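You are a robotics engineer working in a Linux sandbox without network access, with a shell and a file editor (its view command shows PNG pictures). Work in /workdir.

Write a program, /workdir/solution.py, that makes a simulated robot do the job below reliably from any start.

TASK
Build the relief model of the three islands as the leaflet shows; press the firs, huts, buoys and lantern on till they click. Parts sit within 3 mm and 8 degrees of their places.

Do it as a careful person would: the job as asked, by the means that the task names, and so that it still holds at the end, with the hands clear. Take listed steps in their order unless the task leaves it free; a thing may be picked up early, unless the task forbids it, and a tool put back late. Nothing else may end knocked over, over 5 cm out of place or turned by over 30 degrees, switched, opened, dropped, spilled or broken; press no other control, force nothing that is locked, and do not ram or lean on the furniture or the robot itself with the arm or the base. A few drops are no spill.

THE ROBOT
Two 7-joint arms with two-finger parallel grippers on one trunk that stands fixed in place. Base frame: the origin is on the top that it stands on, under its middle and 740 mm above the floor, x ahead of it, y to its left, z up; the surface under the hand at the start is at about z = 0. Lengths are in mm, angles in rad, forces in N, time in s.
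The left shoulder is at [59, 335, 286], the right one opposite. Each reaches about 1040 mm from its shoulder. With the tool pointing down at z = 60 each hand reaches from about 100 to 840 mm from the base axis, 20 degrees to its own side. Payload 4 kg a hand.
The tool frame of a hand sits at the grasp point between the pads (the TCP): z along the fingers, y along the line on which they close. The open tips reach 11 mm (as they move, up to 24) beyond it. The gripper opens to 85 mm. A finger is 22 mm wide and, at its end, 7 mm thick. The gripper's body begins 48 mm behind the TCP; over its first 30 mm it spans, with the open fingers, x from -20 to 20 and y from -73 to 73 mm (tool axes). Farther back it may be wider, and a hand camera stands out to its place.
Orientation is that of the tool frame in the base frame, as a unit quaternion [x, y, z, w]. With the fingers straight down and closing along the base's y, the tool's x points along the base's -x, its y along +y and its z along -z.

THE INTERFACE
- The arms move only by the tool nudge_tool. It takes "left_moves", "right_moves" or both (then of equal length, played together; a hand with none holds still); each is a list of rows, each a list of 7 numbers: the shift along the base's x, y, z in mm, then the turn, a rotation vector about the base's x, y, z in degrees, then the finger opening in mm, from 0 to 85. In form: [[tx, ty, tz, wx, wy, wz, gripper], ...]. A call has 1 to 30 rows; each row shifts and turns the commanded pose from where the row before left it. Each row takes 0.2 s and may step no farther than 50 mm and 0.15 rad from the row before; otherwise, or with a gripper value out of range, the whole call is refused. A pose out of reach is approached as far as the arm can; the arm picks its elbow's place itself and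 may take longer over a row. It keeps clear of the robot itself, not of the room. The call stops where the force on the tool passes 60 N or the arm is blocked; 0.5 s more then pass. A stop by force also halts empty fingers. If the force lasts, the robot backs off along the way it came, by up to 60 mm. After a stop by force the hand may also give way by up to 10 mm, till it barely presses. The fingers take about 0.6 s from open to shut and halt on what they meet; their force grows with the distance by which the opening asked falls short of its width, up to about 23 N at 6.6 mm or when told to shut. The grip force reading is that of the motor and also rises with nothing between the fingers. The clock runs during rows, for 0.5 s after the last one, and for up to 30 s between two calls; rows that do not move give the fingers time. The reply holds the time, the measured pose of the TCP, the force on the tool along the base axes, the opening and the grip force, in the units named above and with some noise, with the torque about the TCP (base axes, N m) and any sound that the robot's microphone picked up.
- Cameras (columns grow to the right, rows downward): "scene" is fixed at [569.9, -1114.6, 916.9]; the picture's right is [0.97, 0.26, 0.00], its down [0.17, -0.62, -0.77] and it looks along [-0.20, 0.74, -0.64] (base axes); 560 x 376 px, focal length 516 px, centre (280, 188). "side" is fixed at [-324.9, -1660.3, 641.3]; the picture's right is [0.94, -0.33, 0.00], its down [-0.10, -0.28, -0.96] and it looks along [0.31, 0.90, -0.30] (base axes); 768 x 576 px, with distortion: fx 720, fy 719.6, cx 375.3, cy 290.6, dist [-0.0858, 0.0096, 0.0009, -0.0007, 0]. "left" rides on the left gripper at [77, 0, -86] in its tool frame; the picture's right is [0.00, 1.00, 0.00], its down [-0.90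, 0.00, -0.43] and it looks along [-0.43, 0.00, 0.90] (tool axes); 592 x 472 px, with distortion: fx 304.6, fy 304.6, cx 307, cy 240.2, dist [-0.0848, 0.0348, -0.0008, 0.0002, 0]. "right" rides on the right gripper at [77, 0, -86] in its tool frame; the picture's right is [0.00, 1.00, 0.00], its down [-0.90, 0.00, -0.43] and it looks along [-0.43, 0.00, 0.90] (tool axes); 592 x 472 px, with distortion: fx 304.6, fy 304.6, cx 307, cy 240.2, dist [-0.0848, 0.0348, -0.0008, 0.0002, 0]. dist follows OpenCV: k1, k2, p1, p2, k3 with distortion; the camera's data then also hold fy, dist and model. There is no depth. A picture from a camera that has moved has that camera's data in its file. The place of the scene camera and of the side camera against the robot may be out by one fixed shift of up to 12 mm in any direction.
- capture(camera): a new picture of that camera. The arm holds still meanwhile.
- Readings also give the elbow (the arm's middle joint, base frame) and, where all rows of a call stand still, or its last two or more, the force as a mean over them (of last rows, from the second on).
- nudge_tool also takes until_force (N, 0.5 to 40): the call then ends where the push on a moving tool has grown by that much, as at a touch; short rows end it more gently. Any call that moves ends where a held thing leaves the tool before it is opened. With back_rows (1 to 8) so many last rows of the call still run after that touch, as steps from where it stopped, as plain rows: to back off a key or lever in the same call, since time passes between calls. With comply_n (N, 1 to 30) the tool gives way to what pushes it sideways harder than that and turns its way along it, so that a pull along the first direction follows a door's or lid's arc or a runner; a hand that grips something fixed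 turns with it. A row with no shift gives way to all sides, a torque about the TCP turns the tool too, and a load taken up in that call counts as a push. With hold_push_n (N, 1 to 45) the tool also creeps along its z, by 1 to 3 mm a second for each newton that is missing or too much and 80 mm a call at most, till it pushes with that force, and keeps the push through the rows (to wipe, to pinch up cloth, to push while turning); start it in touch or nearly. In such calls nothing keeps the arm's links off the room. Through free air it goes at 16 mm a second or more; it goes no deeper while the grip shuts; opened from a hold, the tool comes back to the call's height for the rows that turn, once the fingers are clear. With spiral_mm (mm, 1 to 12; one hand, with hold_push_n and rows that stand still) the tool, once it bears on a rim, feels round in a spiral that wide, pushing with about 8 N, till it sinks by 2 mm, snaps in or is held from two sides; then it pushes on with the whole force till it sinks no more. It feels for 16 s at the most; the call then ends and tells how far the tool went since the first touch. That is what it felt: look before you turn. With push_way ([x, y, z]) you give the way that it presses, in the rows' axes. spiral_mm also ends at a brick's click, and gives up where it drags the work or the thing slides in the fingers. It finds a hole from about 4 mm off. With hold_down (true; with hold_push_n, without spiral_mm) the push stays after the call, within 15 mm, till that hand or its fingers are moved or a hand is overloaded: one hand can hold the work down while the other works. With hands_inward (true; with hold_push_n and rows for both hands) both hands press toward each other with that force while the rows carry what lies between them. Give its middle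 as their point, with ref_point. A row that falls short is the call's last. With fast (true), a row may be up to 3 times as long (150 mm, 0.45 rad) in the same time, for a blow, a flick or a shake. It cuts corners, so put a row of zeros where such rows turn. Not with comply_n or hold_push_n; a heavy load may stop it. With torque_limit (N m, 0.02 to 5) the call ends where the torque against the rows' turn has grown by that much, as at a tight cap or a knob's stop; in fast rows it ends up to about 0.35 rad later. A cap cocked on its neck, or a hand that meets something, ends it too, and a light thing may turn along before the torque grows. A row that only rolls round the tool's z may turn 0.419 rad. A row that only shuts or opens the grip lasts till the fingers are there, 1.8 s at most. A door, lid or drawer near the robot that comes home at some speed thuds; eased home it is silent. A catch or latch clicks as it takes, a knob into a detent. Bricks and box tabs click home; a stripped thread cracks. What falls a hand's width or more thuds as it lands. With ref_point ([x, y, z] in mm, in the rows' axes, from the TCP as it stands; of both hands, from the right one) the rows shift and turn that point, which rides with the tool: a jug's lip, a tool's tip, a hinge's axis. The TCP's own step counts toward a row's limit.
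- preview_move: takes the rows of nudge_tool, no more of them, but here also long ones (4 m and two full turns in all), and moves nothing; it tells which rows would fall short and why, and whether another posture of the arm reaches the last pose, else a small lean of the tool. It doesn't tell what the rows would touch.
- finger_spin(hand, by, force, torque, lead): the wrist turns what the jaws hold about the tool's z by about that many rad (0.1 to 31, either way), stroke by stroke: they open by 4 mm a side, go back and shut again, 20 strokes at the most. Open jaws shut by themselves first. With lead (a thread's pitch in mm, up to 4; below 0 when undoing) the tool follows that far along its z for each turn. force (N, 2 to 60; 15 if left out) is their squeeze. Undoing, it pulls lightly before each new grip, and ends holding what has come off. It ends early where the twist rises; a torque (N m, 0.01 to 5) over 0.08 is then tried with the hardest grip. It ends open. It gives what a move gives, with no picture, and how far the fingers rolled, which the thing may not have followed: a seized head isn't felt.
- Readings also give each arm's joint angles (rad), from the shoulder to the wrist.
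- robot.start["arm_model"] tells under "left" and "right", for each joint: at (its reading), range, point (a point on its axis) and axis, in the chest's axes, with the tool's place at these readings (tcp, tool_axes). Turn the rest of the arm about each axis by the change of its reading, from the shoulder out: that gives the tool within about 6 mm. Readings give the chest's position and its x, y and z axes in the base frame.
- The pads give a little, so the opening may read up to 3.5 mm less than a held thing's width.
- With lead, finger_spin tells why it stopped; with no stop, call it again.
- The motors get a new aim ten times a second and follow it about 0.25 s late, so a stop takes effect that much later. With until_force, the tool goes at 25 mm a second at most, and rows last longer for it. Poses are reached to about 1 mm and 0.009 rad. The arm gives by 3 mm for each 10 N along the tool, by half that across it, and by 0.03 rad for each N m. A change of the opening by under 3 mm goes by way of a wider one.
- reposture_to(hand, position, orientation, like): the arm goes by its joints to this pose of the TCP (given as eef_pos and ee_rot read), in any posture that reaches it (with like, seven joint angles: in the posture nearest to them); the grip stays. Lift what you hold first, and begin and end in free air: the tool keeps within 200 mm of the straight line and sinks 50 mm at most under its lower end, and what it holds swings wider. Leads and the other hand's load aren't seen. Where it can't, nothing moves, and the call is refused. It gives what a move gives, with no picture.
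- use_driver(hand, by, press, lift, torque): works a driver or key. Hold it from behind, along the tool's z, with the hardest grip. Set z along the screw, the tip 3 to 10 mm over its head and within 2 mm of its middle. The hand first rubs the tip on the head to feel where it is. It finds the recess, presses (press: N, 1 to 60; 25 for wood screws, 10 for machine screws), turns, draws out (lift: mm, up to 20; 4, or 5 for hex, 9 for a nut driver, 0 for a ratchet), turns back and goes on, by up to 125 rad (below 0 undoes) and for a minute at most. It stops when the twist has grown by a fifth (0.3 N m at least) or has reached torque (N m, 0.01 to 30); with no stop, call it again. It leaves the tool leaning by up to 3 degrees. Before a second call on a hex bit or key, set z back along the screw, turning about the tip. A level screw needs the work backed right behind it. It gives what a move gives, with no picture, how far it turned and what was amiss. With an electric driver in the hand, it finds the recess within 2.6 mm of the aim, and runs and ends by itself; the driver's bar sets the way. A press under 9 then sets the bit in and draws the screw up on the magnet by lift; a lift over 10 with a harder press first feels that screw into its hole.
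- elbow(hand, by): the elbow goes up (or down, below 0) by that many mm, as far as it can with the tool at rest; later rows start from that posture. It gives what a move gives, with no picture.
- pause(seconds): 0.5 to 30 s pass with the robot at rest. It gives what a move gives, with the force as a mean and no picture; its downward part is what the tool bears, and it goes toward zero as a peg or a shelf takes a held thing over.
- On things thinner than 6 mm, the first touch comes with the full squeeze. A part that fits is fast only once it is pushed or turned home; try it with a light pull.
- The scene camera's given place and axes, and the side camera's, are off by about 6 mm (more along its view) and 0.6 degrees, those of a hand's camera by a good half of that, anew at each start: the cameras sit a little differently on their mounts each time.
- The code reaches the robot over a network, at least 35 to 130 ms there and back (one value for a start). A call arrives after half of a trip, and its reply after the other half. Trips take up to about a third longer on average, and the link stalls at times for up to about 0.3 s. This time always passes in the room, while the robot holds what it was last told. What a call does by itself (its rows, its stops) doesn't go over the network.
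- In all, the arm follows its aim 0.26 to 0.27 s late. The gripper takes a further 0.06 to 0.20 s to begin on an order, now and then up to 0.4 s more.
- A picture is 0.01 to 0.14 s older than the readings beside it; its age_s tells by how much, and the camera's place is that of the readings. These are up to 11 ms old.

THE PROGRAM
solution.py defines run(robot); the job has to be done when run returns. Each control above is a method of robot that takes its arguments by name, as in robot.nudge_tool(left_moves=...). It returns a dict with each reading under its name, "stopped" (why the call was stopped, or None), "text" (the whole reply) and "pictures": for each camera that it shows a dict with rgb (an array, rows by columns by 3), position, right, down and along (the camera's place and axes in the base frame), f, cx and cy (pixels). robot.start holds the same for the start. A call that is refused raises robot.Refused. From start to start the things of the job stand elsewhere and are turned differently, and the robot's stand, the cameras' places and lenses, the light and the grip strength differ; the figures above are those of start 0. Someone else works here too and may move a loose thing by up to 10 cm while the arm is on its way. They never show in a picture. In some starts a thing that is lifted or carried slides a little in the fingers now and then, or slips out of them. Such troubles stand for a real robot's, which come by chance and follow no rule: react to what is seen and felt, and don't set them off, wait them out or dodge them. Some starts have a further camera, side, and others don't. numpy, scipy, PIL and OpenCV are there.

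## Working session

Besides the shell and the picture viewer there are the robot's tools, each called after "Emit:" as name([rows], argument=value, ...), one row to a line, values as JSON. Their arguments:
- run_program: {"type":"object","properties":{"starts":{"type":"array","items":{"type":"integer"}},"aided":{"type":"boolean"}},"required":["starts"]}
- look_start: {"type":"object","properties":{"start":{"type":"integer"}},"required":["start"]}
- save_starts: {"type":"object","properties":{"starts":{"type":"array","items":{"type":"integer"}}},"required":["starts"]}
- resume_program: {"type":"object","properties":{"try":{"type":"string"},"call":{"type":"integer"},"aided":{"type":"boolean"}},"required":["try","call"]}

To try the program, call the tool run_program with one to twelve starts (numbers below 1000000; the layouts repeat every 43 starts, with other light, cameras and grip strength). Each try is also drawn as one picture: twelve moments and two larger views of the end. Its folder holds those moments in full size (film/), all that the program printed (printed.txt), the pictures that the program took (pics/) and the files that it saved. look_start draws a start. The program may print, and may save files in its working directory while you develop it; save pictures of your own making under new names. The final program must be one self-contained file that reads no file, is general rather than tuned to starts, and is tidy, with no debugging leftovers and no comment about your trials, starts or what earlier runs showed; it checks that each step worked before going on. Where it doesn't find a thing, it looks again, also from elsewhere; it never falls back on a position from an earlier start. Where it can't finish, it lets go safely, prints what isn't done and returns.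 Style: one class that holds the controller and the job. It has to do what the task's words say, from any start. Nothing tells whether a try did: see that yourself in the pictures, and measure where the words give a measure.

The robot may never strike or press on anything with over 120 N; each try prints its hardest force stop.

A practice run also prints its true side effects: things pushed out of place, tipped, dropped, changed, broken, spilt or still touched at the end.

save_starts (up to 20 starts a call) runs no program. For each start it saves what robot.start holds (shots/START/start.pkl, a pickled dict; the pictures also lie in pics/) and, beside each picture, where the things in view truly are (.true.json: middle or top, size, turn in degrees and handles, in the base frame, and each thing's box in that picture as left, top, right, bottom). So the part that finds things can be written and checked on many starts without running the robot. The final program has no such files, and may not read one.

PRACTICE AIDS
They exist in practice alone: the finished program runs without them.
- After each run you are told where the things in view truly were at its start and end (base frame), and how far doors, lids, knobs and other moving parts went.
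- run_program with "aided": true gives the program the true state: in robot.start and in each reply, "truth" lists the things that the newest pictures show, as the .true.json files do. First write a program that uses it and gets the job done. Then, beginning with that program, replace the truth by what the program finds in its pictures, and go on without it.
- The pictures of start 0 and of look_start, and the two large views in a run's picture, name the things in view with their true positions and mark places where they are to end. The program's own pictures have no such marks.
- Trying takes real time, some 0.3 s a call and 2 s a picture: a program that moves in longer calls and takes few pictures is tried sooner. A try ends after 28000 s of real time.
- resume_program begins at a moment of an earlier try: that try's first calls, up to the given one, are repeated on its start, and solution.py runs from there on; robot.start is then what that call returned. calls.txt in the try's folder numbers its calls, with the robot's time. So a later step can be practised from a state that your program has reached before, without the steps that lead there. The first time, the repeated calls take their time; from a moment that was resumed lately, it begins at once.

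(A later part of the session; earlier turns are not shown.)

```bash
cd /workdir; cat src/d_find.py src/e_arm.py src/f_plan.py
```

```text
# ---------------------------------------------------------------- finding things

# The least and greatest log(red / green), log(blue / green) and log brightness of key colours.
KEY_RANGES = {
    'table': ((0.19, -0.58, 4.0), (0.33, -0.32, 6.0)),
    'sea': ((-0.8, -0.08, 4.0), (-0.18, 0.3, 6.0)),
    'sand': ((-0.08, -0.52, 4.8), (0.19, -0.25, 6.0)),
    'meadow': ((-0.14, -1.25, 4.2), (0.07, -0.68, 5.3)),
    'forest': ((-0.55, -0.95, 3.9), (-0.15, -0.48, 4.9)),
    'hilltop': ((0.335, -0.62, 4.1), (0.48, -0.34, 4.95)),
    'rock': ((0.04, -0.29, 4.35), (0.21, -0.07, 5.2)),
    'fir': ((-0.55, -0.9, 3.0), (0.03, -0.38, 4.5)),
    'red': ((0.68, -0.8, 3.3), (1.5, -0.15, 5.0)),
    'yellow': ((0.14, -1.8, 3.8), (0.39, -0.92, 5.2)),
    'thatch': ((0.24, -1.05, 4.2), (0.41, -0.62, 5.1)),
    'slate': ((0.02, -0.3, 3.4), (0.23, 0.0, 4.6)),
    'orange': ((0.47, -1.6, 3.7), (0.82, -0.58, 5.1)),
    'purple': ((0.22, 0.05, 3.5), (0.62, 0.65, 5.1)),
}
BROKEN_KEYS = ('red', 'orange', 'purple')
SIGHT = 680.0


def colour_mask(view, key):
    if not hasattr(view, 'hues'):
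        red, green, blue = cv2.split(np.log(cv2.GaussianBlur(view.image, (0, 0), 0.7) + 6))
        view.hues = cv2.merge([red - green, blue - green, (red + green + blue) / 3])
    return (cv2.inRange(view.hues, *KEY_RANGES[key]) > 0) & (view.hidden == 0)


def blobs(view, key):
    """The pixels of each patch of a key colour; where bands or a cabin cut it, of each group."""
    mask = colour_mask(view, key).view(np.uint8)
    if key in BROKEN_KEYS:
        gap = int(4500 / view.pose[2, 3]) | 1
        mask = cv2.morphologyEx(mask, cv2.MORPH_OPEN, np.ones((2, 1)))
        labels, _ = ndimage.label(cv2.dilate(mask, np.ones((gap, gap))))
        labels *= mask
    else:
        labels, _ = ndimage.label(cv2.morphologyEx(mask, cv2.MORPH_OPEN, np.ones((3, 3))))
    for number, box in enumerate(ndimage.find_objects(labels), 1):
        rows, columns = np.nonzero(labels[box] == number)
        if len(rows) >= 10:
            yield np.c_[columns + box[1].start, rows + box[0].start]


def long_axis(points):
    """The heading in degrees along which the points spread most."""
    _, vectors = np.linalg.eigh(np.cov(points[:, :2].T))
    return np.degrees(np.arctan2(vectors[1, 1], vectors[0, 1]))


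def key_pixels(view, shape, pose):
    drawn = paint(view, shape, pose, np.zeros_like(view.hidden))
    found = cv2.findNonZero(((drawn == INK[shape.key] + 1) & (view.hidden == 0)).view(np.uint8))
    return np.zeros((0, 2)) if found is None else found[:, 0]


def pose_on_blob(view, shape, rest, blob, yaw):
    """The resting pose, turned by yaw, whose key colour covers the blob; None if sizes differ."""
    middle = apply(rest, shape.middle)
    seen = cast(view, blob.mean(0), middle[2])
    pose = frame(seen * (1, 1, 0), yaw) @ frame(-middle * (1, 1, 0)) @ rest
    for _ in range(3):
        pixels = key_pixels(view, shape, pose)
        if len(pixels) < 4 or not 0.15 < len(blob) / len(pixels) < 2.5:
            return None
        error = seen - cast(view, pixels.mean(0), middle[2])
        if not np.isfinite(error).all():
            return None
        pose = shifted(pose, error)
        if np.linalg.norm(error) < 3:
            break
    return pose


def fit_resting(view, shape, pose):
    """Fits a part that rests on something level."""
    reach = np.clip(1700 / distance(pose, view.pose), 4, 12)
    spread = (6, 6, 0.01, 0.01, 0.01, 0.01 if shape.turned and pose[2, 2] > 0.99 else 12)
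    match = fit(view, shape, pose, spread, (reach, 0.6 * reach, 2.5, 2))
    if 0.2 < match.score < 0.7 and distance(match.pose, pose) > 2:
        match = fit(view, shape, match.pose, spread, (reach, 0.6 * reach, 2.5, 2))
    match.shape, match.middle = shape, apply(match.pose, shape.middle)
    return match


def match_blob(view, shape, blob, rests):
    """The matches of the shape, in each of the resting poses, to a blob of its key colour."""
    points = cast(view, blob[::1 + len(blob) // 200], rests[0][2, 3] + shape.middle[2])
    size = np.linalg.norm(shape.high - shape.low)
    if np.isfinite(points).all() and 0.12 * size < np.ptp(points, axis=0).max() < 1.6 * size:
        for rest in rests:
            standing = shape.turned and abs(rest[2, 2]) > 0.99
            for turn in [0] if standing else range(0, 360, 45 if shape.turned else 180):
                pose = pose_on_blob(view, shape, rest, blob, long_axis(points) + turn)
                if pose is not None:
                    yield fit_resting(view, shape, pose)


def table_around(view, match):
    """The share of a match's surroundings that looks like the table."""
    inside = (match.edges.drawn > 0).view(np.uint8)
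    around = cv2.dilate(inside, np.ones((15, 15))) > cv2.dilate(inside, np.ones((5, 5)))
    around &= view.hidden == 0
    return colour_mask(view, 'table')[around].mean() if around.any() else 0.0


def in_sight(view, shape, pose):
    pixels = project(view, apply(pose, shape.skin))
    return distance(pose, view.pose) < SIGHT and is_hidden(view.hidden, pixels).mean() < 0.45


def is_gone(view, shape, pose):
    """Whether the view shows nothing of the part's colour where it was."""
    if distance(pose, view.pose) > 0.7 * SIGHT or not in_sight(view, shape, pose):
        return False
    drawn = (paint(view, shape, pose, np.zeros_like(view.hidden)) > 0) & (view.hidden == 0)
    return colour_mask(view, shape.key)[drawn].mean() < 0.03


def find_board(view, board):
    """The pose at which the board's blue best covers the blue in the view, and how well."""
    cell = 6.0
    grid = lattice(np.arange(-100, 760, cell), np.arange(-1250, 850, cell), BOARD_TOP)
    pixels = project(view, grid)
    seen = sample(view.hidden, pixels, cv2.INTER_NEAREST, 1) == 0
    blue = seen * (sample(colour_mask(view, 'sea').astype(np.float32), pixels) * 2 - 1)
    above = Record(pose=frame((0, 0, 1e5), turn=DOWNWARD @ spin((0, 0, np.pi))), lens=np.zeros(5),
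                   focal=np.full(2, 1e5 / cell), centre=np.full(2, 32.0))
    best = (-1.0, None)
    for yaw in range(0, 360, 5):
        drawn = paint(above, board, frame(yaw=yaw), np.zeros((65, 65), np.uint8))[::-1]
        water = (drawn == INK['sea'] + 1).astype(np.float32)
        land = (drawn == INK['beach'] + 1) | (cv2.dilate(drawn, np.ones((7, 7))) > 0) & (drawn == 0)
        pattern = (water / water.sum() - land / land.sum()).astype(np.float32) / 2
        _, score, _, (column, row) = cv2.minMaxLoc(cv2.matchTemplate(blue, pattern, cv2.TM_CCORR))
        if score > best[0]:
            best = (score, frame(grid[row + 32, column + 32] * (1, 1, 0), yaw))
    return best


def detect(view, shapes, explained):
    """All matches of the shapes, upright on the table, to patches that are not yet explained."""
    table = cv2.blur(colour_mask(view, 'table').astype(np.float32), (25, 25))
    for key in sorted({shape.key for shape in shapes}):
        for blob in blobs(view, key):
            spot = cast(view, blob.mean(0), LAYER_HEIGHT)
            pixels = blob[:, 1], blob[:, 0]
            if (np.linalg.norm(spot - view.pose[:3, 3]) < SIGHT and table[pixels].max() > 0.25
                    and (explained[pixels] > 0).mean() < 0.7):
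                for shape in shapes:
                    if shape.key == key:
                        yield from match_blob(view, shape, blob, [np.eye(4)])

# ---------------------------------------------------------------- arm and gripper

PAD_HALF = 11.0
CARRY_POSTURE = np.array([0, 0.1, 0, 1.65, 0, 1.39, 0])
DOWNWARD = np.diag([-1.0, 1.0, -1.0])
CAMERA_IN_TOOL = frame((76.64, 0, -86.2), turn=spin((0, -0.4437, 0)) @ spin((0, 0, np.pi / 2)))


def finger_tip(width):
    """How far the finger tips reach beyond the TCP at this opening."""
    return np.sqrt(57.15 ** 2 - (width / 2 - 5.4) ** 2) - 32.6


def slab(low, high, profile):
    return np.array([(x, y, z) for x in (low, high) for y, z in profile], float)


def gripper_solids(width):
    """The corners of convex solids that make up the half of the hand with y above 0."""
    half, tip = width / 2, finger_tip(width)
    swing = 0.588 - np.arcsin((half - 5.4) / 57.15)
    knuckle_y, knuckle_z = 30.6 + 31.8 * np.cos(swing), -83.1 + 31.8 * np.sin(swing)
    return [
        slab(-PAD_HALF, PAD_HALF, [(half, tip), (half + 7, tip), (half + 15, tip - 30),
                                   (half + 22, tip - 42), (half, tip - 42)]),
        slab(-19, 19, [(half + 2, tip - 39), (half + 12, tip - 39), (half + 30, tip - 46),
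                       (knuckle_y + 7, knuckle_z + 2), (knuckle_y + 4, knuckle_z - 9), (8, -80)]),
        slab(-20, 20, [(0, -50), (30, -50), (45, -90), (0, -90)]),
        slab(-55, 40, [(0, -78), (25, -78), (42, -95), (42, -300), (0, -300)]),
        slab(40, 99, [(0, -77), (17, -77), (17, -125), (0, -125)]),
        slab(20, 77, [(0, -128), (48, -128), (48, -165), (0, -165)]),
    ]


@lru_cache(maxsize=None)
def gripper_planes(width):
    return bounding_planes(gripper_solids(width))


def bounding_planes(solids):
    planes = [np.unique(ConvexHull(corners).equations.round(4), axis=0) for corners in solids]
    count = max(map(len, planes))
    return np.array([np.resize(rows, (count, 4)) for rows in planes], np.float32)


def gap_to(planes, pose, points):
    """The least distance from the points to solids at the pose that are mirrored in y."""
    if not len(points):
        return np.inf
    local = np.ones((4, len(points)), np.float32)
    local[:3] = apply(inverse(pose), points).T
    local[1] = np.abs(local[1])
    return float((planes @ local).max(1).min())


def lowest_point(pose, width):
    corners = np.vstack(gripper_solids(width))
    return apply(pose, np.vstack([corners, corners * (1, -1, 1)]))[:, 2].min()


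def make_arm(model, chest):
    axes = unit(np.array(model['axis'], float))
    cross = np.array([np.cross(np.eye(3), axis) for axis in axes])
    turn = Rotation.from_matrix(np.array(model['tool_axes']).T).as_matrix()
    points, tcp = np.array(model['point']) + chest, np.array(model['tcp']) + chest
    margins = [(0.1, -0.1)] * 3 + [(0.2, -0.03)] + [(0.1, -0.1)] * 3
    return Record(zero=np.array(model['at']), limits=np.array(model['range']) + margins, axes=axes,
                  cross=cross, points=points, tool=frame(tcp, turn=turn),
                  base=points[0] * (1, 1, 0), shoulder=np.array([*points[0, :2], points[1, 2]]),
                  lengths=np.linalg.norm(np.diff([*points[1::2], tcp], axis=0), axis=1))


def forward(arm, joints):
    """For rows of joint angles: the tool's pose, and a point and the axis of each joint."""
    turns = np.atleast_2d(joints) - arm.zero
    pose = np.tile(np.eye(4), (len(turns), 1, 1))
    points, axes = [], []
    for point, axis, cross, angle in zip(arm.points, arm.axes, arm.cross, turns.T):
        points.append(pose[:, :3, :3] @ point + pose[:, :3, 3])
        axes.append(pose[:, :3, :3] @ axis)
        link = np.tile(np.eye(4), (len(turns), 1, 1))
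        link[:, :3, :3] += (np.sin(angle)[:, None, None] * cross
                            + (1 - np.cos(angle))[:, None, None] * (cross @ cross))
        link[:, :3, 3] = point - link[:, :3, :3] @ point
        pose = pose @ link
    return pose @ arm.tool, np.stack(points, 1), np.stack(axes, 1)


def may_reach(arm, pose, slack):
    """Whether the wrist, for this pose of the tool, is neither too near nor too far."""
    upper, fore, hand = arm.lengths
    far, near = np.sqrt(upper ** 2 + fore ** 2 + 2 * upper * fore * np.cos(arm.limits[3]))
    span = np.linalg.norm(pose[:3, 3] - hand * pose[:3, 2] - arm.shoulder)
    return near + slack < span < far - slack / 2


def solve_joints(arm, poses, start=None):
    """Joint angles, elbow up, for each of the tool poses, and whether they reach it."""
    poses = np.array(poses)
    joints = planar_guess(arm, poses) if start is None else np.tile(start, (len(poses), 1))
    low, high = arm.limits.T
    ease = np.array([1, 1, 0.6, 1, 0.8, 1, 1])
    for _ in range(25):
        joints = np.clip(joints, low, high)
        reached, points, axes = forward(arm, joints)
        error = np.c_[(poses[:, :3, 3] - reached[:, :3, 3]) / 300,
                      spin_vector(poses[:, :3, :3] @ reached[:, :3, :3].transpose(0, 2, 1))]
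        solved = np.abs(error).max(1) < 1e-3
        if solved.all():
            break
        slope = np.concatenate([np.cross(axes, reached[:, None, :3, 3] - points) / 300, axes], 2)
        slope *= ease[:, None]
        normal = slope.transpose(0, 2, 1) @ slope + 1e-3 * np.eye(6)
        step = (slope @ np.linalg.solve(normal, error[..., None]))[..., 0] * ease
        joints = joints + step / np.maximum(np.abs(step).max(1, keepdims=True) / 0.4, 1)
    return joints, solved


def planar_guess(arm, poses):
    """Joint angles that keep the arm in the upright plane through its wrist."""
    upper, fore, hand = arm.lengths
    wrist = poses[:, :3, 3] - hand * poses[:, :3, 2] - arm.shoulder
    span, out = np.linalg.norm(wrist, axis=1), np.hypot(wrist[:, 0], wrist[:, 1])
    joints = np.zeros((len(poses), 7))
    joints[:, 0] = np.arctan2(wrist[:, 1], wrist[:, 0]) * np.sign(arm.axes[0, 2])
    joints[:, 3] = np.arccos(np.clip((span ** 2 - upper ** 2 - fore ** 2) / (2 * upper * fore), -1, 1))
    joints[:, 1] = np.arctan2(out, wrist[:, 2]) - np.arctan2(fore * np.sin(joints[:, 3]),
                                                             upper + fore * np.cos(joints[:, 3]))
    lean = np.arctan2((poses[:, :2, 2] * wrist[:, :2]).sum(1) / out, poses[:, 2, 2])
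    joints[:, 5] = lean % (2 * np.pi) - joints[:, 1] - joints[:, 3]
    reached, _, axes = forward(arm, joints)
    have, want = reached[:, :3, 0], poses[:, :3, 0]
    joints[:, 6] = np.arctan2((np.cross(have, want) * axes[:, 6]).sum(1), (have * want).sum(1))
    return joints


def ways_between(arm, start, end):
    """Lists of postures that lead from one posture to another, the most direct first."""
    def drawn_in(posture, share):
        return posture + share * (CARRY_POSTURE - posture) * (0, 1, 1, 1, 1, 1, 0)

    def lifted(posture, rise):
        joints, solved = solve_joints(arm, [shifted(forward(arm, posture)[0][0], rise * UP)], posture)
        return joints[0] if solved[0] else drawn_in(posture, rise / 300)

    yield [start, end]
    for share in (0.2, 0.4):
        yield [start, drawn_in((start + end) / 2, share), end]
    for share in (0.2, 0.5, 1):
        yield [start, drawn_in(start, share), drawn_in(end, share), end]
    for rise in (60, 130):
        first, last = lifted(start, rise), lifted(end, rise)
        yield [start, first, last, end]
        yield [start, first, drawn_in(first, 0.8), drawn_in(last, 0.8), last, end]


def arm_balls(arm, joints):
    """Centres along the arm's links, from its foot to its wrist; each stands for a ball."""
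    tool, points, _ = forward(arm, joints)
    foot = points[:, 0] * (1, 1, 0)
    shoulder = foot + points[:, 1] * UP
    flange = tool[:, :3, 3] - 110 * tool[:, :3, 2]
    links = ((foot, shoulder, 8), (shoulder, points[:, 3], 9), (points[:, 3], points[:, 5], 7),
             (points[:, 5], flange, 5))
    return np.concatenate([np.linspace(a, b, count + 1, axis=1)[:, 1:] for a, b, count in links], 1)


def hide_fingers(view, tool, width):
    for corners in gripper_solids(width)[:3]:
        for side in (1, -1):
            pixels = project(view, apply(tool, corners * (1, side, 1)))
            cv2.fillConvexPoly(view.hidden, cv2.convexHull(pixels.round().astype(np.int32)), 1)



# ---------------------------------------------------------------- grasps and room

TIP_GAP = 2.0
PITCHES = (0, 15, -15, 30, -30, 45, -45)
CELL = 5.0
TABLE = lattice(np.arange(-150, 850, CELL), np.arange(-1400, 1000, CELL), 0)
STANDS_FROM = 430.0


def pinch(outline, x, heading):
    """Where pads at x that close across the heading meet an outline, and how far apart."""
    place = frame((x, 0, 0), heading)
    local = apply(inverse(place), ring(subdivided(outline, 1.0), 0))
    across = local[np.abs(local[:, 0]) < PAD_HALF, 1]
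    return place @ frame((0, (across.max() + across.min()) / 2, 0)), np.ptp(across)


def make_grasps(shape):
    """The ways to hold a part, as poses of the tool in its frame, the best first."""
    if shape.turned:
        seats = [(np.eye(4), 2 * shape.high[0], 0.0)]
    else:
        seats, length = [], shape.high[0] - shape.low[0]
        for offset in (0, -6, 6, -12, 12, -18, 18, -26, 26):
            if abs(offset) < 0.28 * length:
                place, width = min((pinch(shape.outline, shape.middle[0] + offset, heading)
                                    for heading in range(-16, 17, 2)), key=lambda seat: seat[1])
                seats += [(place @ frame(yaw=flip), width, abs(offset) / 12) for flip in (0, 180)]
    grasps = []
    for place, width, cost in seats:
        tip = finger_tip(width)
        pad = lattice(np.linspace(-PAD_HALF, PAD_HALF, 12), np.linspace(tip - 22, tip, 12), 0)
        for pitch in PITCHES:
            turn = spin((0, np.radians(pitch), 0)) @ DOWNWARD
            points = pad.reshape(-1, 3)[:, (0, 2, 1)] @ turn.T
            height = TIP_GAP - points[:, 2].min()
            touching = points[points[:, 2] + height < LAYER_HEIGHT]
            pose = place @ frame((-touching[:, 0].mean(), 0, height), turn=turn)
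            if gap_to(gripper_planes(round(width))[2:], pose, shape.skin) > 5:
                grasps.append(Record(pose=pose, width=width, cost=cost + abs(pitch) / 10))
    return sorted(grasps, key=lambda grasp: grasp.cost)


def turned_copies(pose, count=24):
    return [pose @ frame(yaw=yaw) for yaw in np.arange(count) * 360 / count]


def look_poses(base, target, reach):
    """Tool poses, with costs, whose camera sees the target from that far and past the fingers."""
    sight = CAMERA_IN_TOOL[:3, 3] + reach * unit(np.array([-0.2, 0, 1]))
    outward = unit((target - base) * (1, 1, 0))
    for lean in (0, 15, -15, 30, -30, 45):
        for yaw in range(0, 360, 30):
            turn = spin(np.cross(outward, UP) * np.radians(lean)) @ frame(yaw=yaw)[:3, :3] @ DOWNWARD
            yield abs(lean) / 10, frame(target - turn @ sight, turn=turn)


def bare_table(view, known):
    """The cells of the table that the view shows bare, or hidden only by the known pixels."""
    labels, _ = ndimage.label(ndimage.binary_opening(colour_mask(view, 'table') | known, np.ones((3, 3))))
    wide = (np.bincount(labels.ravel()) > 2500)[labels] & (labels > 0)
    near = np.linalg.norm(TABLE - view.pose[:3, 3], axis=-1) < SIGHT
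    return near & (sample(wide.view(np.uint8), project(view, TABLE), cv2.INTER_NEAREST) > 0)


def overlap(part, other):
    """Whether two sightings claim the same piece of the table."""
    if np.linalg.norm((part.middle - other.middle)[:2]) > 150:
        return False
    hulls = [cv2.convexHull(apply(each.pose, each.shape.vertices)[:, :2].astype(np.float32))
             for each in (part, other)]
    return cv2.intersectConvexConvex(*hulls)[0] > 0.25 * min(map(cv2.contourArea, hulls))


def unknown_things(free):
    """Points that cover whatever may stand where the table has not been seen bare.

    Small things are low. Large ones at the back are leaflet stands, which rise toward the wall.
    """
    taken = ndimage.binary_opening(~free, np.ones((2, 2)))
    rim = TABLE[taken & ~ndimage.binary_erosion(taken, iterations=6, border_value=1)]
    points = [rim + z * UP for z in (10, 20, 30)]
    large = ndimage.binary_opening(taken & (TABLE[..., 0] > STANDS_FROM), np.ones((15, 15)))
    rows = np.flatnonzero(large.any(1))
    fronts = np.full(len(free), np.inf)
    fronts[rows] = TABLE[rows, large[rows].argmax(1), 0]
    for depth in range(0, 141, 10):
        spread = 2 * int((10 + 0.3 * depth) / CELL) + 1
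        edge = ndimage.minimum_filter1d(fronts, spread) + depth
        for back in range(0, 160 - depth, 10):
            beside = ndimage.maximum_filter1d(edge, 5) > edge + back if back else np.isfinite(edge)
            points.append(np.c_[edge + back, TABLE[:, 0, 1], np.full(len(edge), 20 + 1.9 * depth)][beside])
    return np.vstack(points)


def column(at, radius, height):
    return np.vstack([ring(circle(radius) + at[:2], z) for z in np.arange(10, height, 15)])


def nearby(points, at, radius):
    return points[np.linalg.norm(points[:, :2] - at[:2], axis=1) < radius]


BALL = unit(np.array([(x, y, z) for x in (-1, 0, 1) for y in (-1, 0, 1) for z in (-1, 0, 1)], float))
# The foot of the camera's post between the arms, its crossbar and the post, which leans back.
TRUNK = np.vstack([column((0, 0), 52, 60)] + [column((x, 0), 25, 135) for x in range(-90, 61, 30)]
                  + [ring(circle(22, -0.25 * (z - 130)), z) for z in range(130, 800, 20)])
```

```bash
cd /workdir; sed -n 1,345p src/g_builder.py
```

```text
# ---------------------------------------------------------------- the robot and its job

WIDE_OPEN = 85.0
LINK_RADIUS = 50.0
HOVER = 75.0
CLEARING = 45.0
ATTEMPTS = 6


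class ReliefBuilder:
    """Controls the robot and builds the model. A step that goes wrong raises RuntimeError."""

    def __init__(self, robot):
        self.robot = robot
        self.reading = robot.start
        self.sounds = ''
        self.arms = [self.set_up_arm(hand) for hand in ('right', 'left')]
        self.working = None
        self.shapes = {kind: make_part(kind) for kind in dict.fromkeys(step[0] for step in STEPS)}
        self.grasps = {kind: make_grasps(shape) for kind, shape in self.shapes.items()}
        self.board_shape, self.peg_shape = make_board()
        self.board = None
        self.steps = [make_step(*step) for step in STEPS]
        self.parts = []
        self.bare = np.zeros(TABLE.shape[:2], bool)
        self.unknown = None

    def set_up_arm(self, hand):
        arm = make_arm(self.reading['arm_model'][hand], np.array(self.reading['chest position']))
        arm.hand = hand
        arm.aim, arm.opening, arm.load = self.tool(arm), WIDE_OPEN, None
        arm.mount, arm.calibrated, arm.parked = CAMERA_IN_TOOL, False, False
        arm.gains, arm.biases = [], []
        return arm

    # ------------------------------------------------------------ readings and plain moves

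    def tool(self, arm):
        turn = Rotation.from_quat(self.reading[arm.hand + '_ee_rot']).as_matrix()
        return frame(self.reading[arm.hand + '_eef_pos'], turn=turn)

    def joints(self, arm):
        return np.array(self.reading[arm.hand + '_joint angles'])

    def width(self, arm):
        return float(np.clip(self.reading[arm.hand + '_width'], 0, WIDE_OPEN))

    def take_reply(self, arm, reply, aim):
        """Notes a move's reply and tells whether the move ran to its end."""
        self.reading = reply
        self.sounds += ''.join(line for line in reply['text'].splitlines() if 'heard' in line)
        arm.aim = self.tool(arm) if reply['stopped'] else aim
        if arm.load and self.width(arm) < 0.4 * arm.load.width:
            kind, arm.load = arm.load.kind, None
            raise RuntimeError(f'the {kind} left the fingers')
        return not reply['stopped']

    def nudge(self, arm, shifts, turn=np.zeros(3), **options):
        """Plays rows with these shifts, over which the tool also makes the turn."""
        shifts = np.reshape(shifts, (-1, 3))
        rows = [[*shift.tolist(), *np.degrees(turn / len(shifts)).tolist(), arm.opening]
                for shift in shifts]
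        reply = self.robot.nudge_tool(**{arm.hand + '_moves': rows}, **options)
        aim = frame(arm.aim[:3, 3] + shifts.sum(0), turn=spin(turn) @ arm.aim[:3, :3])
        return self.take_reply(arm, reply, aim)

    def glide(self, arm, goal, step=30.0, **options):
        """Moves the tool in a straight line."""
        count = int(np.clip(max(distance(goal, arm.aim) / step, angle_between(goal, arm.aim) / 6),
                            0, 29)) + 1
        return self.nudge(arm, [(goal[:3, 3] - arm.aim[:3, 3]) / count] * count,
                          spin_vector(goal[:3, :3] @ arm.aim[:3, :3].T), **options)

    def lower(self, arm, depth, force):
        """Lowers the tool, slowly at first and at last, till it meets that force."""
        slow = min(depth / 2, 8.0)
        count = int((depth - 2 * slow) // 4) + 1
        drops = [slow / 4] * 4 + [(depth - 2 * slow) / count] * count + [slow / 4] * 4
        return self.nudge(arm, -np.outer([drop for drop in drops if drop], UP), until_force=force)

    def grip(self, arm, opening):
        arm.opening = float(np.clip(opening, 0, WIDE_OPEN))
        self.nudge(arm, np.zeros((2, 3)))

    def jump(self, arm, goal, joints):
        """Moves the arm by its joints."""
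        reply = self.robot.reposture_to(
            hand=arm.hand, position=goal[:3, 3].tolist(), like=joints.tolist(),
            orientation=Rotation.from_matrix(goal[:3, :3]).as_quat().tolist())
        if not self.take_reply(arm, reply, goal):
            raise RuntimeError(f'the {arm.hand} arm was stopped on its way')

    # ------------------------------------------------------------ keeping clear of things

    def built(self):
        return [(self.shapes[step.kind], self.board @ step.seat) for step in self.steps if step.done]

    def known_things(self, without=None):
        """The shape and pose of the board and of each part that has been seen."""
        things = [(self.shapes[part.kind], part.pose) for part in self.parts if part is not without]
        if self.board is None:
            return things
        return things + [(self.board_shape, self.board), (self.peg_shape, self.board)] + self.built()

    def room_for(self, arm, without=None, planned=False):
        """Points on all that the arm has to keep clear of, and the x of the wall.

        In a planned room the other arm is taken to be parked.
        """
        if self.unknown is None:
            self.unknown = unknown_things(self.bare)
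        other, = (each for each in self.arms if each is not arm)
        joints = self.parking_posture(other) if planned else self.joints(other)
        hand = apply(forward(other, joints)[0][0], [(0, 0, 0), (0, 0, -60), (60, 0, -110)])
        balls = np.vstack([arm_balls(other, joints)[0], hand])
        points = [apply(pose, shape.skin) for shape, pose in self.known_things(without)]
        points += [self.unknown, TRUNK, column(arm.base, LINK_RADIUS, 330),
                   (balls[:, None] + LINK_RADIUS * BALL).reshape(-1, 3)]
        points = np.vstack(points)
        wall = TABLE[0, self.bare.sum(0) > 20, 0].max(initial=640)
        return Record(points=points, high=cKDTree(points[points[:, 2] > 35]), wall=wall)

    def link_gaps(self, arm, joints, room):
        balls = arm_balls(arm, joints)[:, 11:]
        gaps = np.minimum(room.high.query(balls, distance_upper_bound=150)[0],
                          np.minimum(room.wall - balls[..., 0], balls[..., 2]))
        return gaps.min(1) - LINK_RADIUS

    def hand_gap(self, tool, widths, room, floor, load=None):
        """The gap between the hand, with its load, and whatever rises above the floor."""
        points = nearby(room.points[room.points[:, 2] > floor], tool[:3, 3] - 60 * tool[:3, 2], 190)
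        solids = [gripper_planes(round(width)) for width in widths]
        if load:
            corners = apply(load.pose, load.shape.vertices)
            solids.append(bounding_planes([np.vstack([corners, corners * (1, -1, 1)])]))
        camera = apply(tool, CAMERA_IN_TOOL[:3, 3])
        return min(room.wall - 30 - camera[0], *(gap_to(planes, tool, points) for planes in solids))

    def way_gaps(self, arm, postures, room):
        """The gaps along the way through the postures, and the gaps that there should be."""
        path = np.vstack([np.linspace(a, b, int(np.abs(b - a).max() / 0.06) + 2)
                          for a, b in zip(postures, postures[1:])])
        tools = forward(arm, path)[0]
        gaps = np.minimum(self.link_gaps(arm, path, room), [
            min(self.hand_gap(tool, [self.width(arm)], room, tool[2, 3] - 130, arm.load),
                tool[2, 3] - 30) for tool in tools])
        gone = np.cumsum([0, *np.linalg.norm(np.diff(tools[:, :3, 3], axis=0), axis=1)])
        wanted = np.minimum(gaps[0] + 0.2 * gone, gaps[-1] + 0.2 * (gone[-1] - gone))
        return gaps, np.minimum(0.8 * wanted - 3, 25)

    def travel(self, arm, goal, joints):
        """Takes the arm to the goal by the most direct way that is clear."""
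        start, room = self.joints(arm), self.room_for(arm)
        best = (0, None)
        for way in ways_between(arm, start, joints):
            gaps, wanted = self.way_gaps(arm, way, room)
            margin = min((gaps - 0.4 * wanted).min(), 10) if (gaps < wanted).any() else np.inf
            if margin > best[0]:
                best = (margin, way)
            if margin == np.inf:
                break
        way = best[1]
        if way is None:
            raise RuntimeError(f'the {arm.hand} arm has no clear way')
        stops = np.vstack([np.linspace(a, b, int(abs(b[0] - a[0]) / 1.2) + 2)[1:]
                           for a, b in zip(way, way[1:])])
        arm.parked = False
        for posture in stops[:-1]:
            self.jump(arm, forward(arm, posture)[0][0], posture)
        self.jump(arm, goal, joints)

    def parking_posture(self, arm):
        """The arm swung out to its own side, high over the table."""
        posture = CARRY_POSTURE.copy()
        posture[0] = np.sign(arm.base[1] * arm.axes[0, 2]) * np.pi / 2
        posture[6] = np.clip(self.joints(arm)[6], -2.5, 2.5)
        return posture

    def park(self, arm):
        if not arm.parked:
            posture = self.parking_posture(arm)
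            self.travel(arm, forward(arm, posture)[0][0], posture)
            arm.parked = True

    def work_with(self, arm):
        for other in self.arms:
            if other is not arm:
                self.park(other)
        self.working = arm

    # ------------------------------------------------------------ looking

    def look(self, arm, picture=None):
        """A view from the hand's camera."""
        picture = picture or self.robot.capture(camera=arm.hand)['pictures'][arm.hand]
        gain = table_gain(picture['rgb'])
        arm.gains += [] if gain is None else [gain]
        usual = np.median(arm.gains or [np.ones(3)], axis=0)
        exposure = 1 if gain is None else np.clip((gain / usual).mean(), 0.87, 1.15)
        view = make_view(picture, usual * exposure)
        tool = view.pose @ inverse(CAMERA_IN_TOOL)
        arm.biases.append(tool[:3, 3] - self.tool(arm)[:3, 3])
        view.tool = shifted(tool, -np.median(arm.biases, axis=0))
        view.pose = view.tool @ arm.mount
        hide_fingers(view, view.tool, self.width(arm))
        return view

    def look_at(self, target, reach, arms=None, heading=None):
        """Brings a camera over the target and returns its view; None if no arm gets there."""
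        options = []
        for arm in arms or self.arms:
            costs, poses = zip(*look_poses(arm.base, target, reach))
            joints, solved = solve_joints(arm, poses)
            for cost, pose, posture in zip(*(np.array(column)[solved] for column in (costs, poses, joints))):
                cost += 0.3 * abs(posture[6] - self.joints(arm)[6]) + 3 * (arm is not self.working)
                if heading is not None:
                    cost += abs((heading_of(pose) - heading + 180) % 360 - 180) / 15
                options.append((cost, arm, pose, posture))
        rooms = {}
        for _, arm, pose, posture in sorted(options, key=lambda option: option[0]):
            if arm.hand not in rooms:
                rooms[arm.hand] = self.room_for(arm, planned=True)
            room = rooms[arm.hand]
            if (self.hand_gap(pose, [WIDE_OPEN], room, 0) > 30
                    and self.link_gaps(arm, posture, room)[0] > 20):
                try:
                    self.work_with(arm)
                    if arm.opening < WIDE_OPEN and not arm.load:
                        self.grip(arm, WIDE_OPEN)
                    self.travel(arm, pose, posture)
                except (RuntimeError, self.robot.Refused):
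                    continue
                return self.look(arm)
        return None

    def match_board(self, view, pose, spread, reaches, covering=()):
        hidden = masked(view, [(self.peg_shape, pose), *covering] + [
            (self.shapes[step.kind], pose @ step.seat) for step in self.steps if step.done])
        return fit(view, self.board_shape, pose, spread, reaches, hidden)

    def track_board(self, view, covering=()):
        """Updates the board's pose from a view of a calibrated camera; tells whether it could."""
        flat = (4, 4, 0.01, 0.01, 0.01, 2)
        match = self.match_board(view, self.board, flat, (8, 4, 2.5, 2), covering)
        if match.score < 0.5:
            match = self.match_board(view, find_board(view, self.board_shape)[1], flat,
                                     (20, 14, 8, 4, 2.5, 2), covering)
        if match.score >= 0.5:
            self.board = match.pose
        return match.score >= 0.5

    def locate_board(self):
        """Finds the board roughly, in the first pictures or else by looking along the table."""
        pictures = self.robot.start['pictures']
        views = [self.look(arm, pictures[arm.hand]) for arm in self.arms]
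        for name in pictures.keys() - {arm.hand for arm in self.arms}:
            gain = table_gain(pictures[name]['rgb'])
            views += [] if gain is None else [make_view(pictures[name], gain)]
        spots = iter([(300, y, 0) for y in (-150, 150, -450, 450, -750, -300, 0, -600, 300)])
        while True:
            score, pose = max((find_board(view, self.board_shape) for view in views if view),
                              key=lambda found: found[0])
            if score > 0.38:
                self.board = pose
                return
            spot = next(spots, None)
            if spot is None:
                raise RuntimeError('the board was not found')
            views.append(self.look_at(np.array(spot, float), 400))

    def calibrate(self, arm):
        """Finds how the hand's camera sits, from views of the board from several sides."""
        loose = (5, 5, 4, 0.6, 0.6, 2)
        sightings = []
        first = heading_of(self.tool(arm))
        for turn, reach in ((0, 370), (90, 290), (180, 330), (270, 270), (45, 300), (225, 350)):
            view = self.look_at(self.board[:3, 3], reach, [arm], first + turn)
            if view is None:
                continue
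            match = self.match_board(view, self.board, loose, (10, 6, 4, 2.5, 2))
            if match.score < 0.5:
                sightings = []
                match = self.match_board(view, find_board(view, self.board_shape)[1], loose,
                                         (16, 10, 6, 4, 2.5, 2))
            if match.score < 0.5:
                continue
            self.board = frame(match.pose[:3, 3] * (1, 1, 0), heading_of(match.pose))
            sightings = sightings[-3:] + [(view, match.edges)]
            if len(sightings) == 4:
                board, mount, error = solve_mount(sightings, self.board, arm.mount)
                if error < 0.5:
                    self.board, arm.mount, arm.calibrated = board, mount, True
                    for view, _ in sightings:
                        view.pose = view.tool @ mount
                        self.take_stock(view)
                    return
        raise RuntimeError(f'the {arm.hand} camera could not be calibrated')

    def is_on_board(self, point):
        return (np.abs(apply(inverse(self.board), point)[:2]) < np.array(BOARD_SIZE) / 2).all()

    def take_stock(self, view, doubted=None):
        """Updates the list of loose parts and the map of the bare table from a view.

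        A doubted part stays on the list only if this view shows it.
        """
        matches = [fit_resting(view, part.shape, part.pose) for part in self.parts
                   if in_sight(view, part.shape, part.pose)]
        explained = masked(view, [(self.board_shape, self.board)] + [
            (match.shape, match.pose) for match in matches if match.score > 0.75])
        wanted = dict.fromkeys(step.kind for step in self.steps if not step.done)
        matches += detect(view, [self.shapes[kind] for kind in wanted], explained)
        self.parts = [part for part in self.parts
                      if part is not doubted and not is_gone(view, part.shape, part.pose)]
        for match in matches:
            quality = (match.score * min(match.share / 0.7, 1)
                       - np.linalg.norm(match.middle - view.pose[:3, 3]) / 2500)
            if quality < 0.4 or self.is_on_board(match.middle) or table_around(view, match) < 0.4:
                continue
            found = Record(kind=match.shape.kind, shape=match.shape, pose=match.pose,
                           middle=match.middle, quality=quality)
            if all(quality > part.quality for part in self.parts if overlap(part, found)):
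                self.parts = [part for part in self.parts if not overlap(part, found)] + [found]
        known = (masked(view, self.known_things()) > 0) & (view.hidden == 0)
        self.bare |= bare_table(view, known)
        self.unknown = None

    def missing(self):
        """The kinds of parts that are still needed and have not been found."""
        kinds = [step.kind for step in self.steps if not step.done]
        found = [part.kind for part in self.parts]
        return {kind for kind in kinds if found.count(kind) < kinds.count(kind)}

    def survey(self):
        """Looks over the table around the board."""
        for y, x in ((-320, 140), (-320, 460), (0, 460), (320, 460), (320, 140), (0, 100)):
            view = self.look_at(np.array([x, self.board[1, 3] + y, 0]), 390)
            if view:
                self.take_stock(view)

    def search(self, kind, around):
        """Looks for a part of this kind from ever more places, the nearest first."""
        spots = lattice((60, 300, 540), self.board[1, 3] + np.arange(-600, 601, 240), 0)
```

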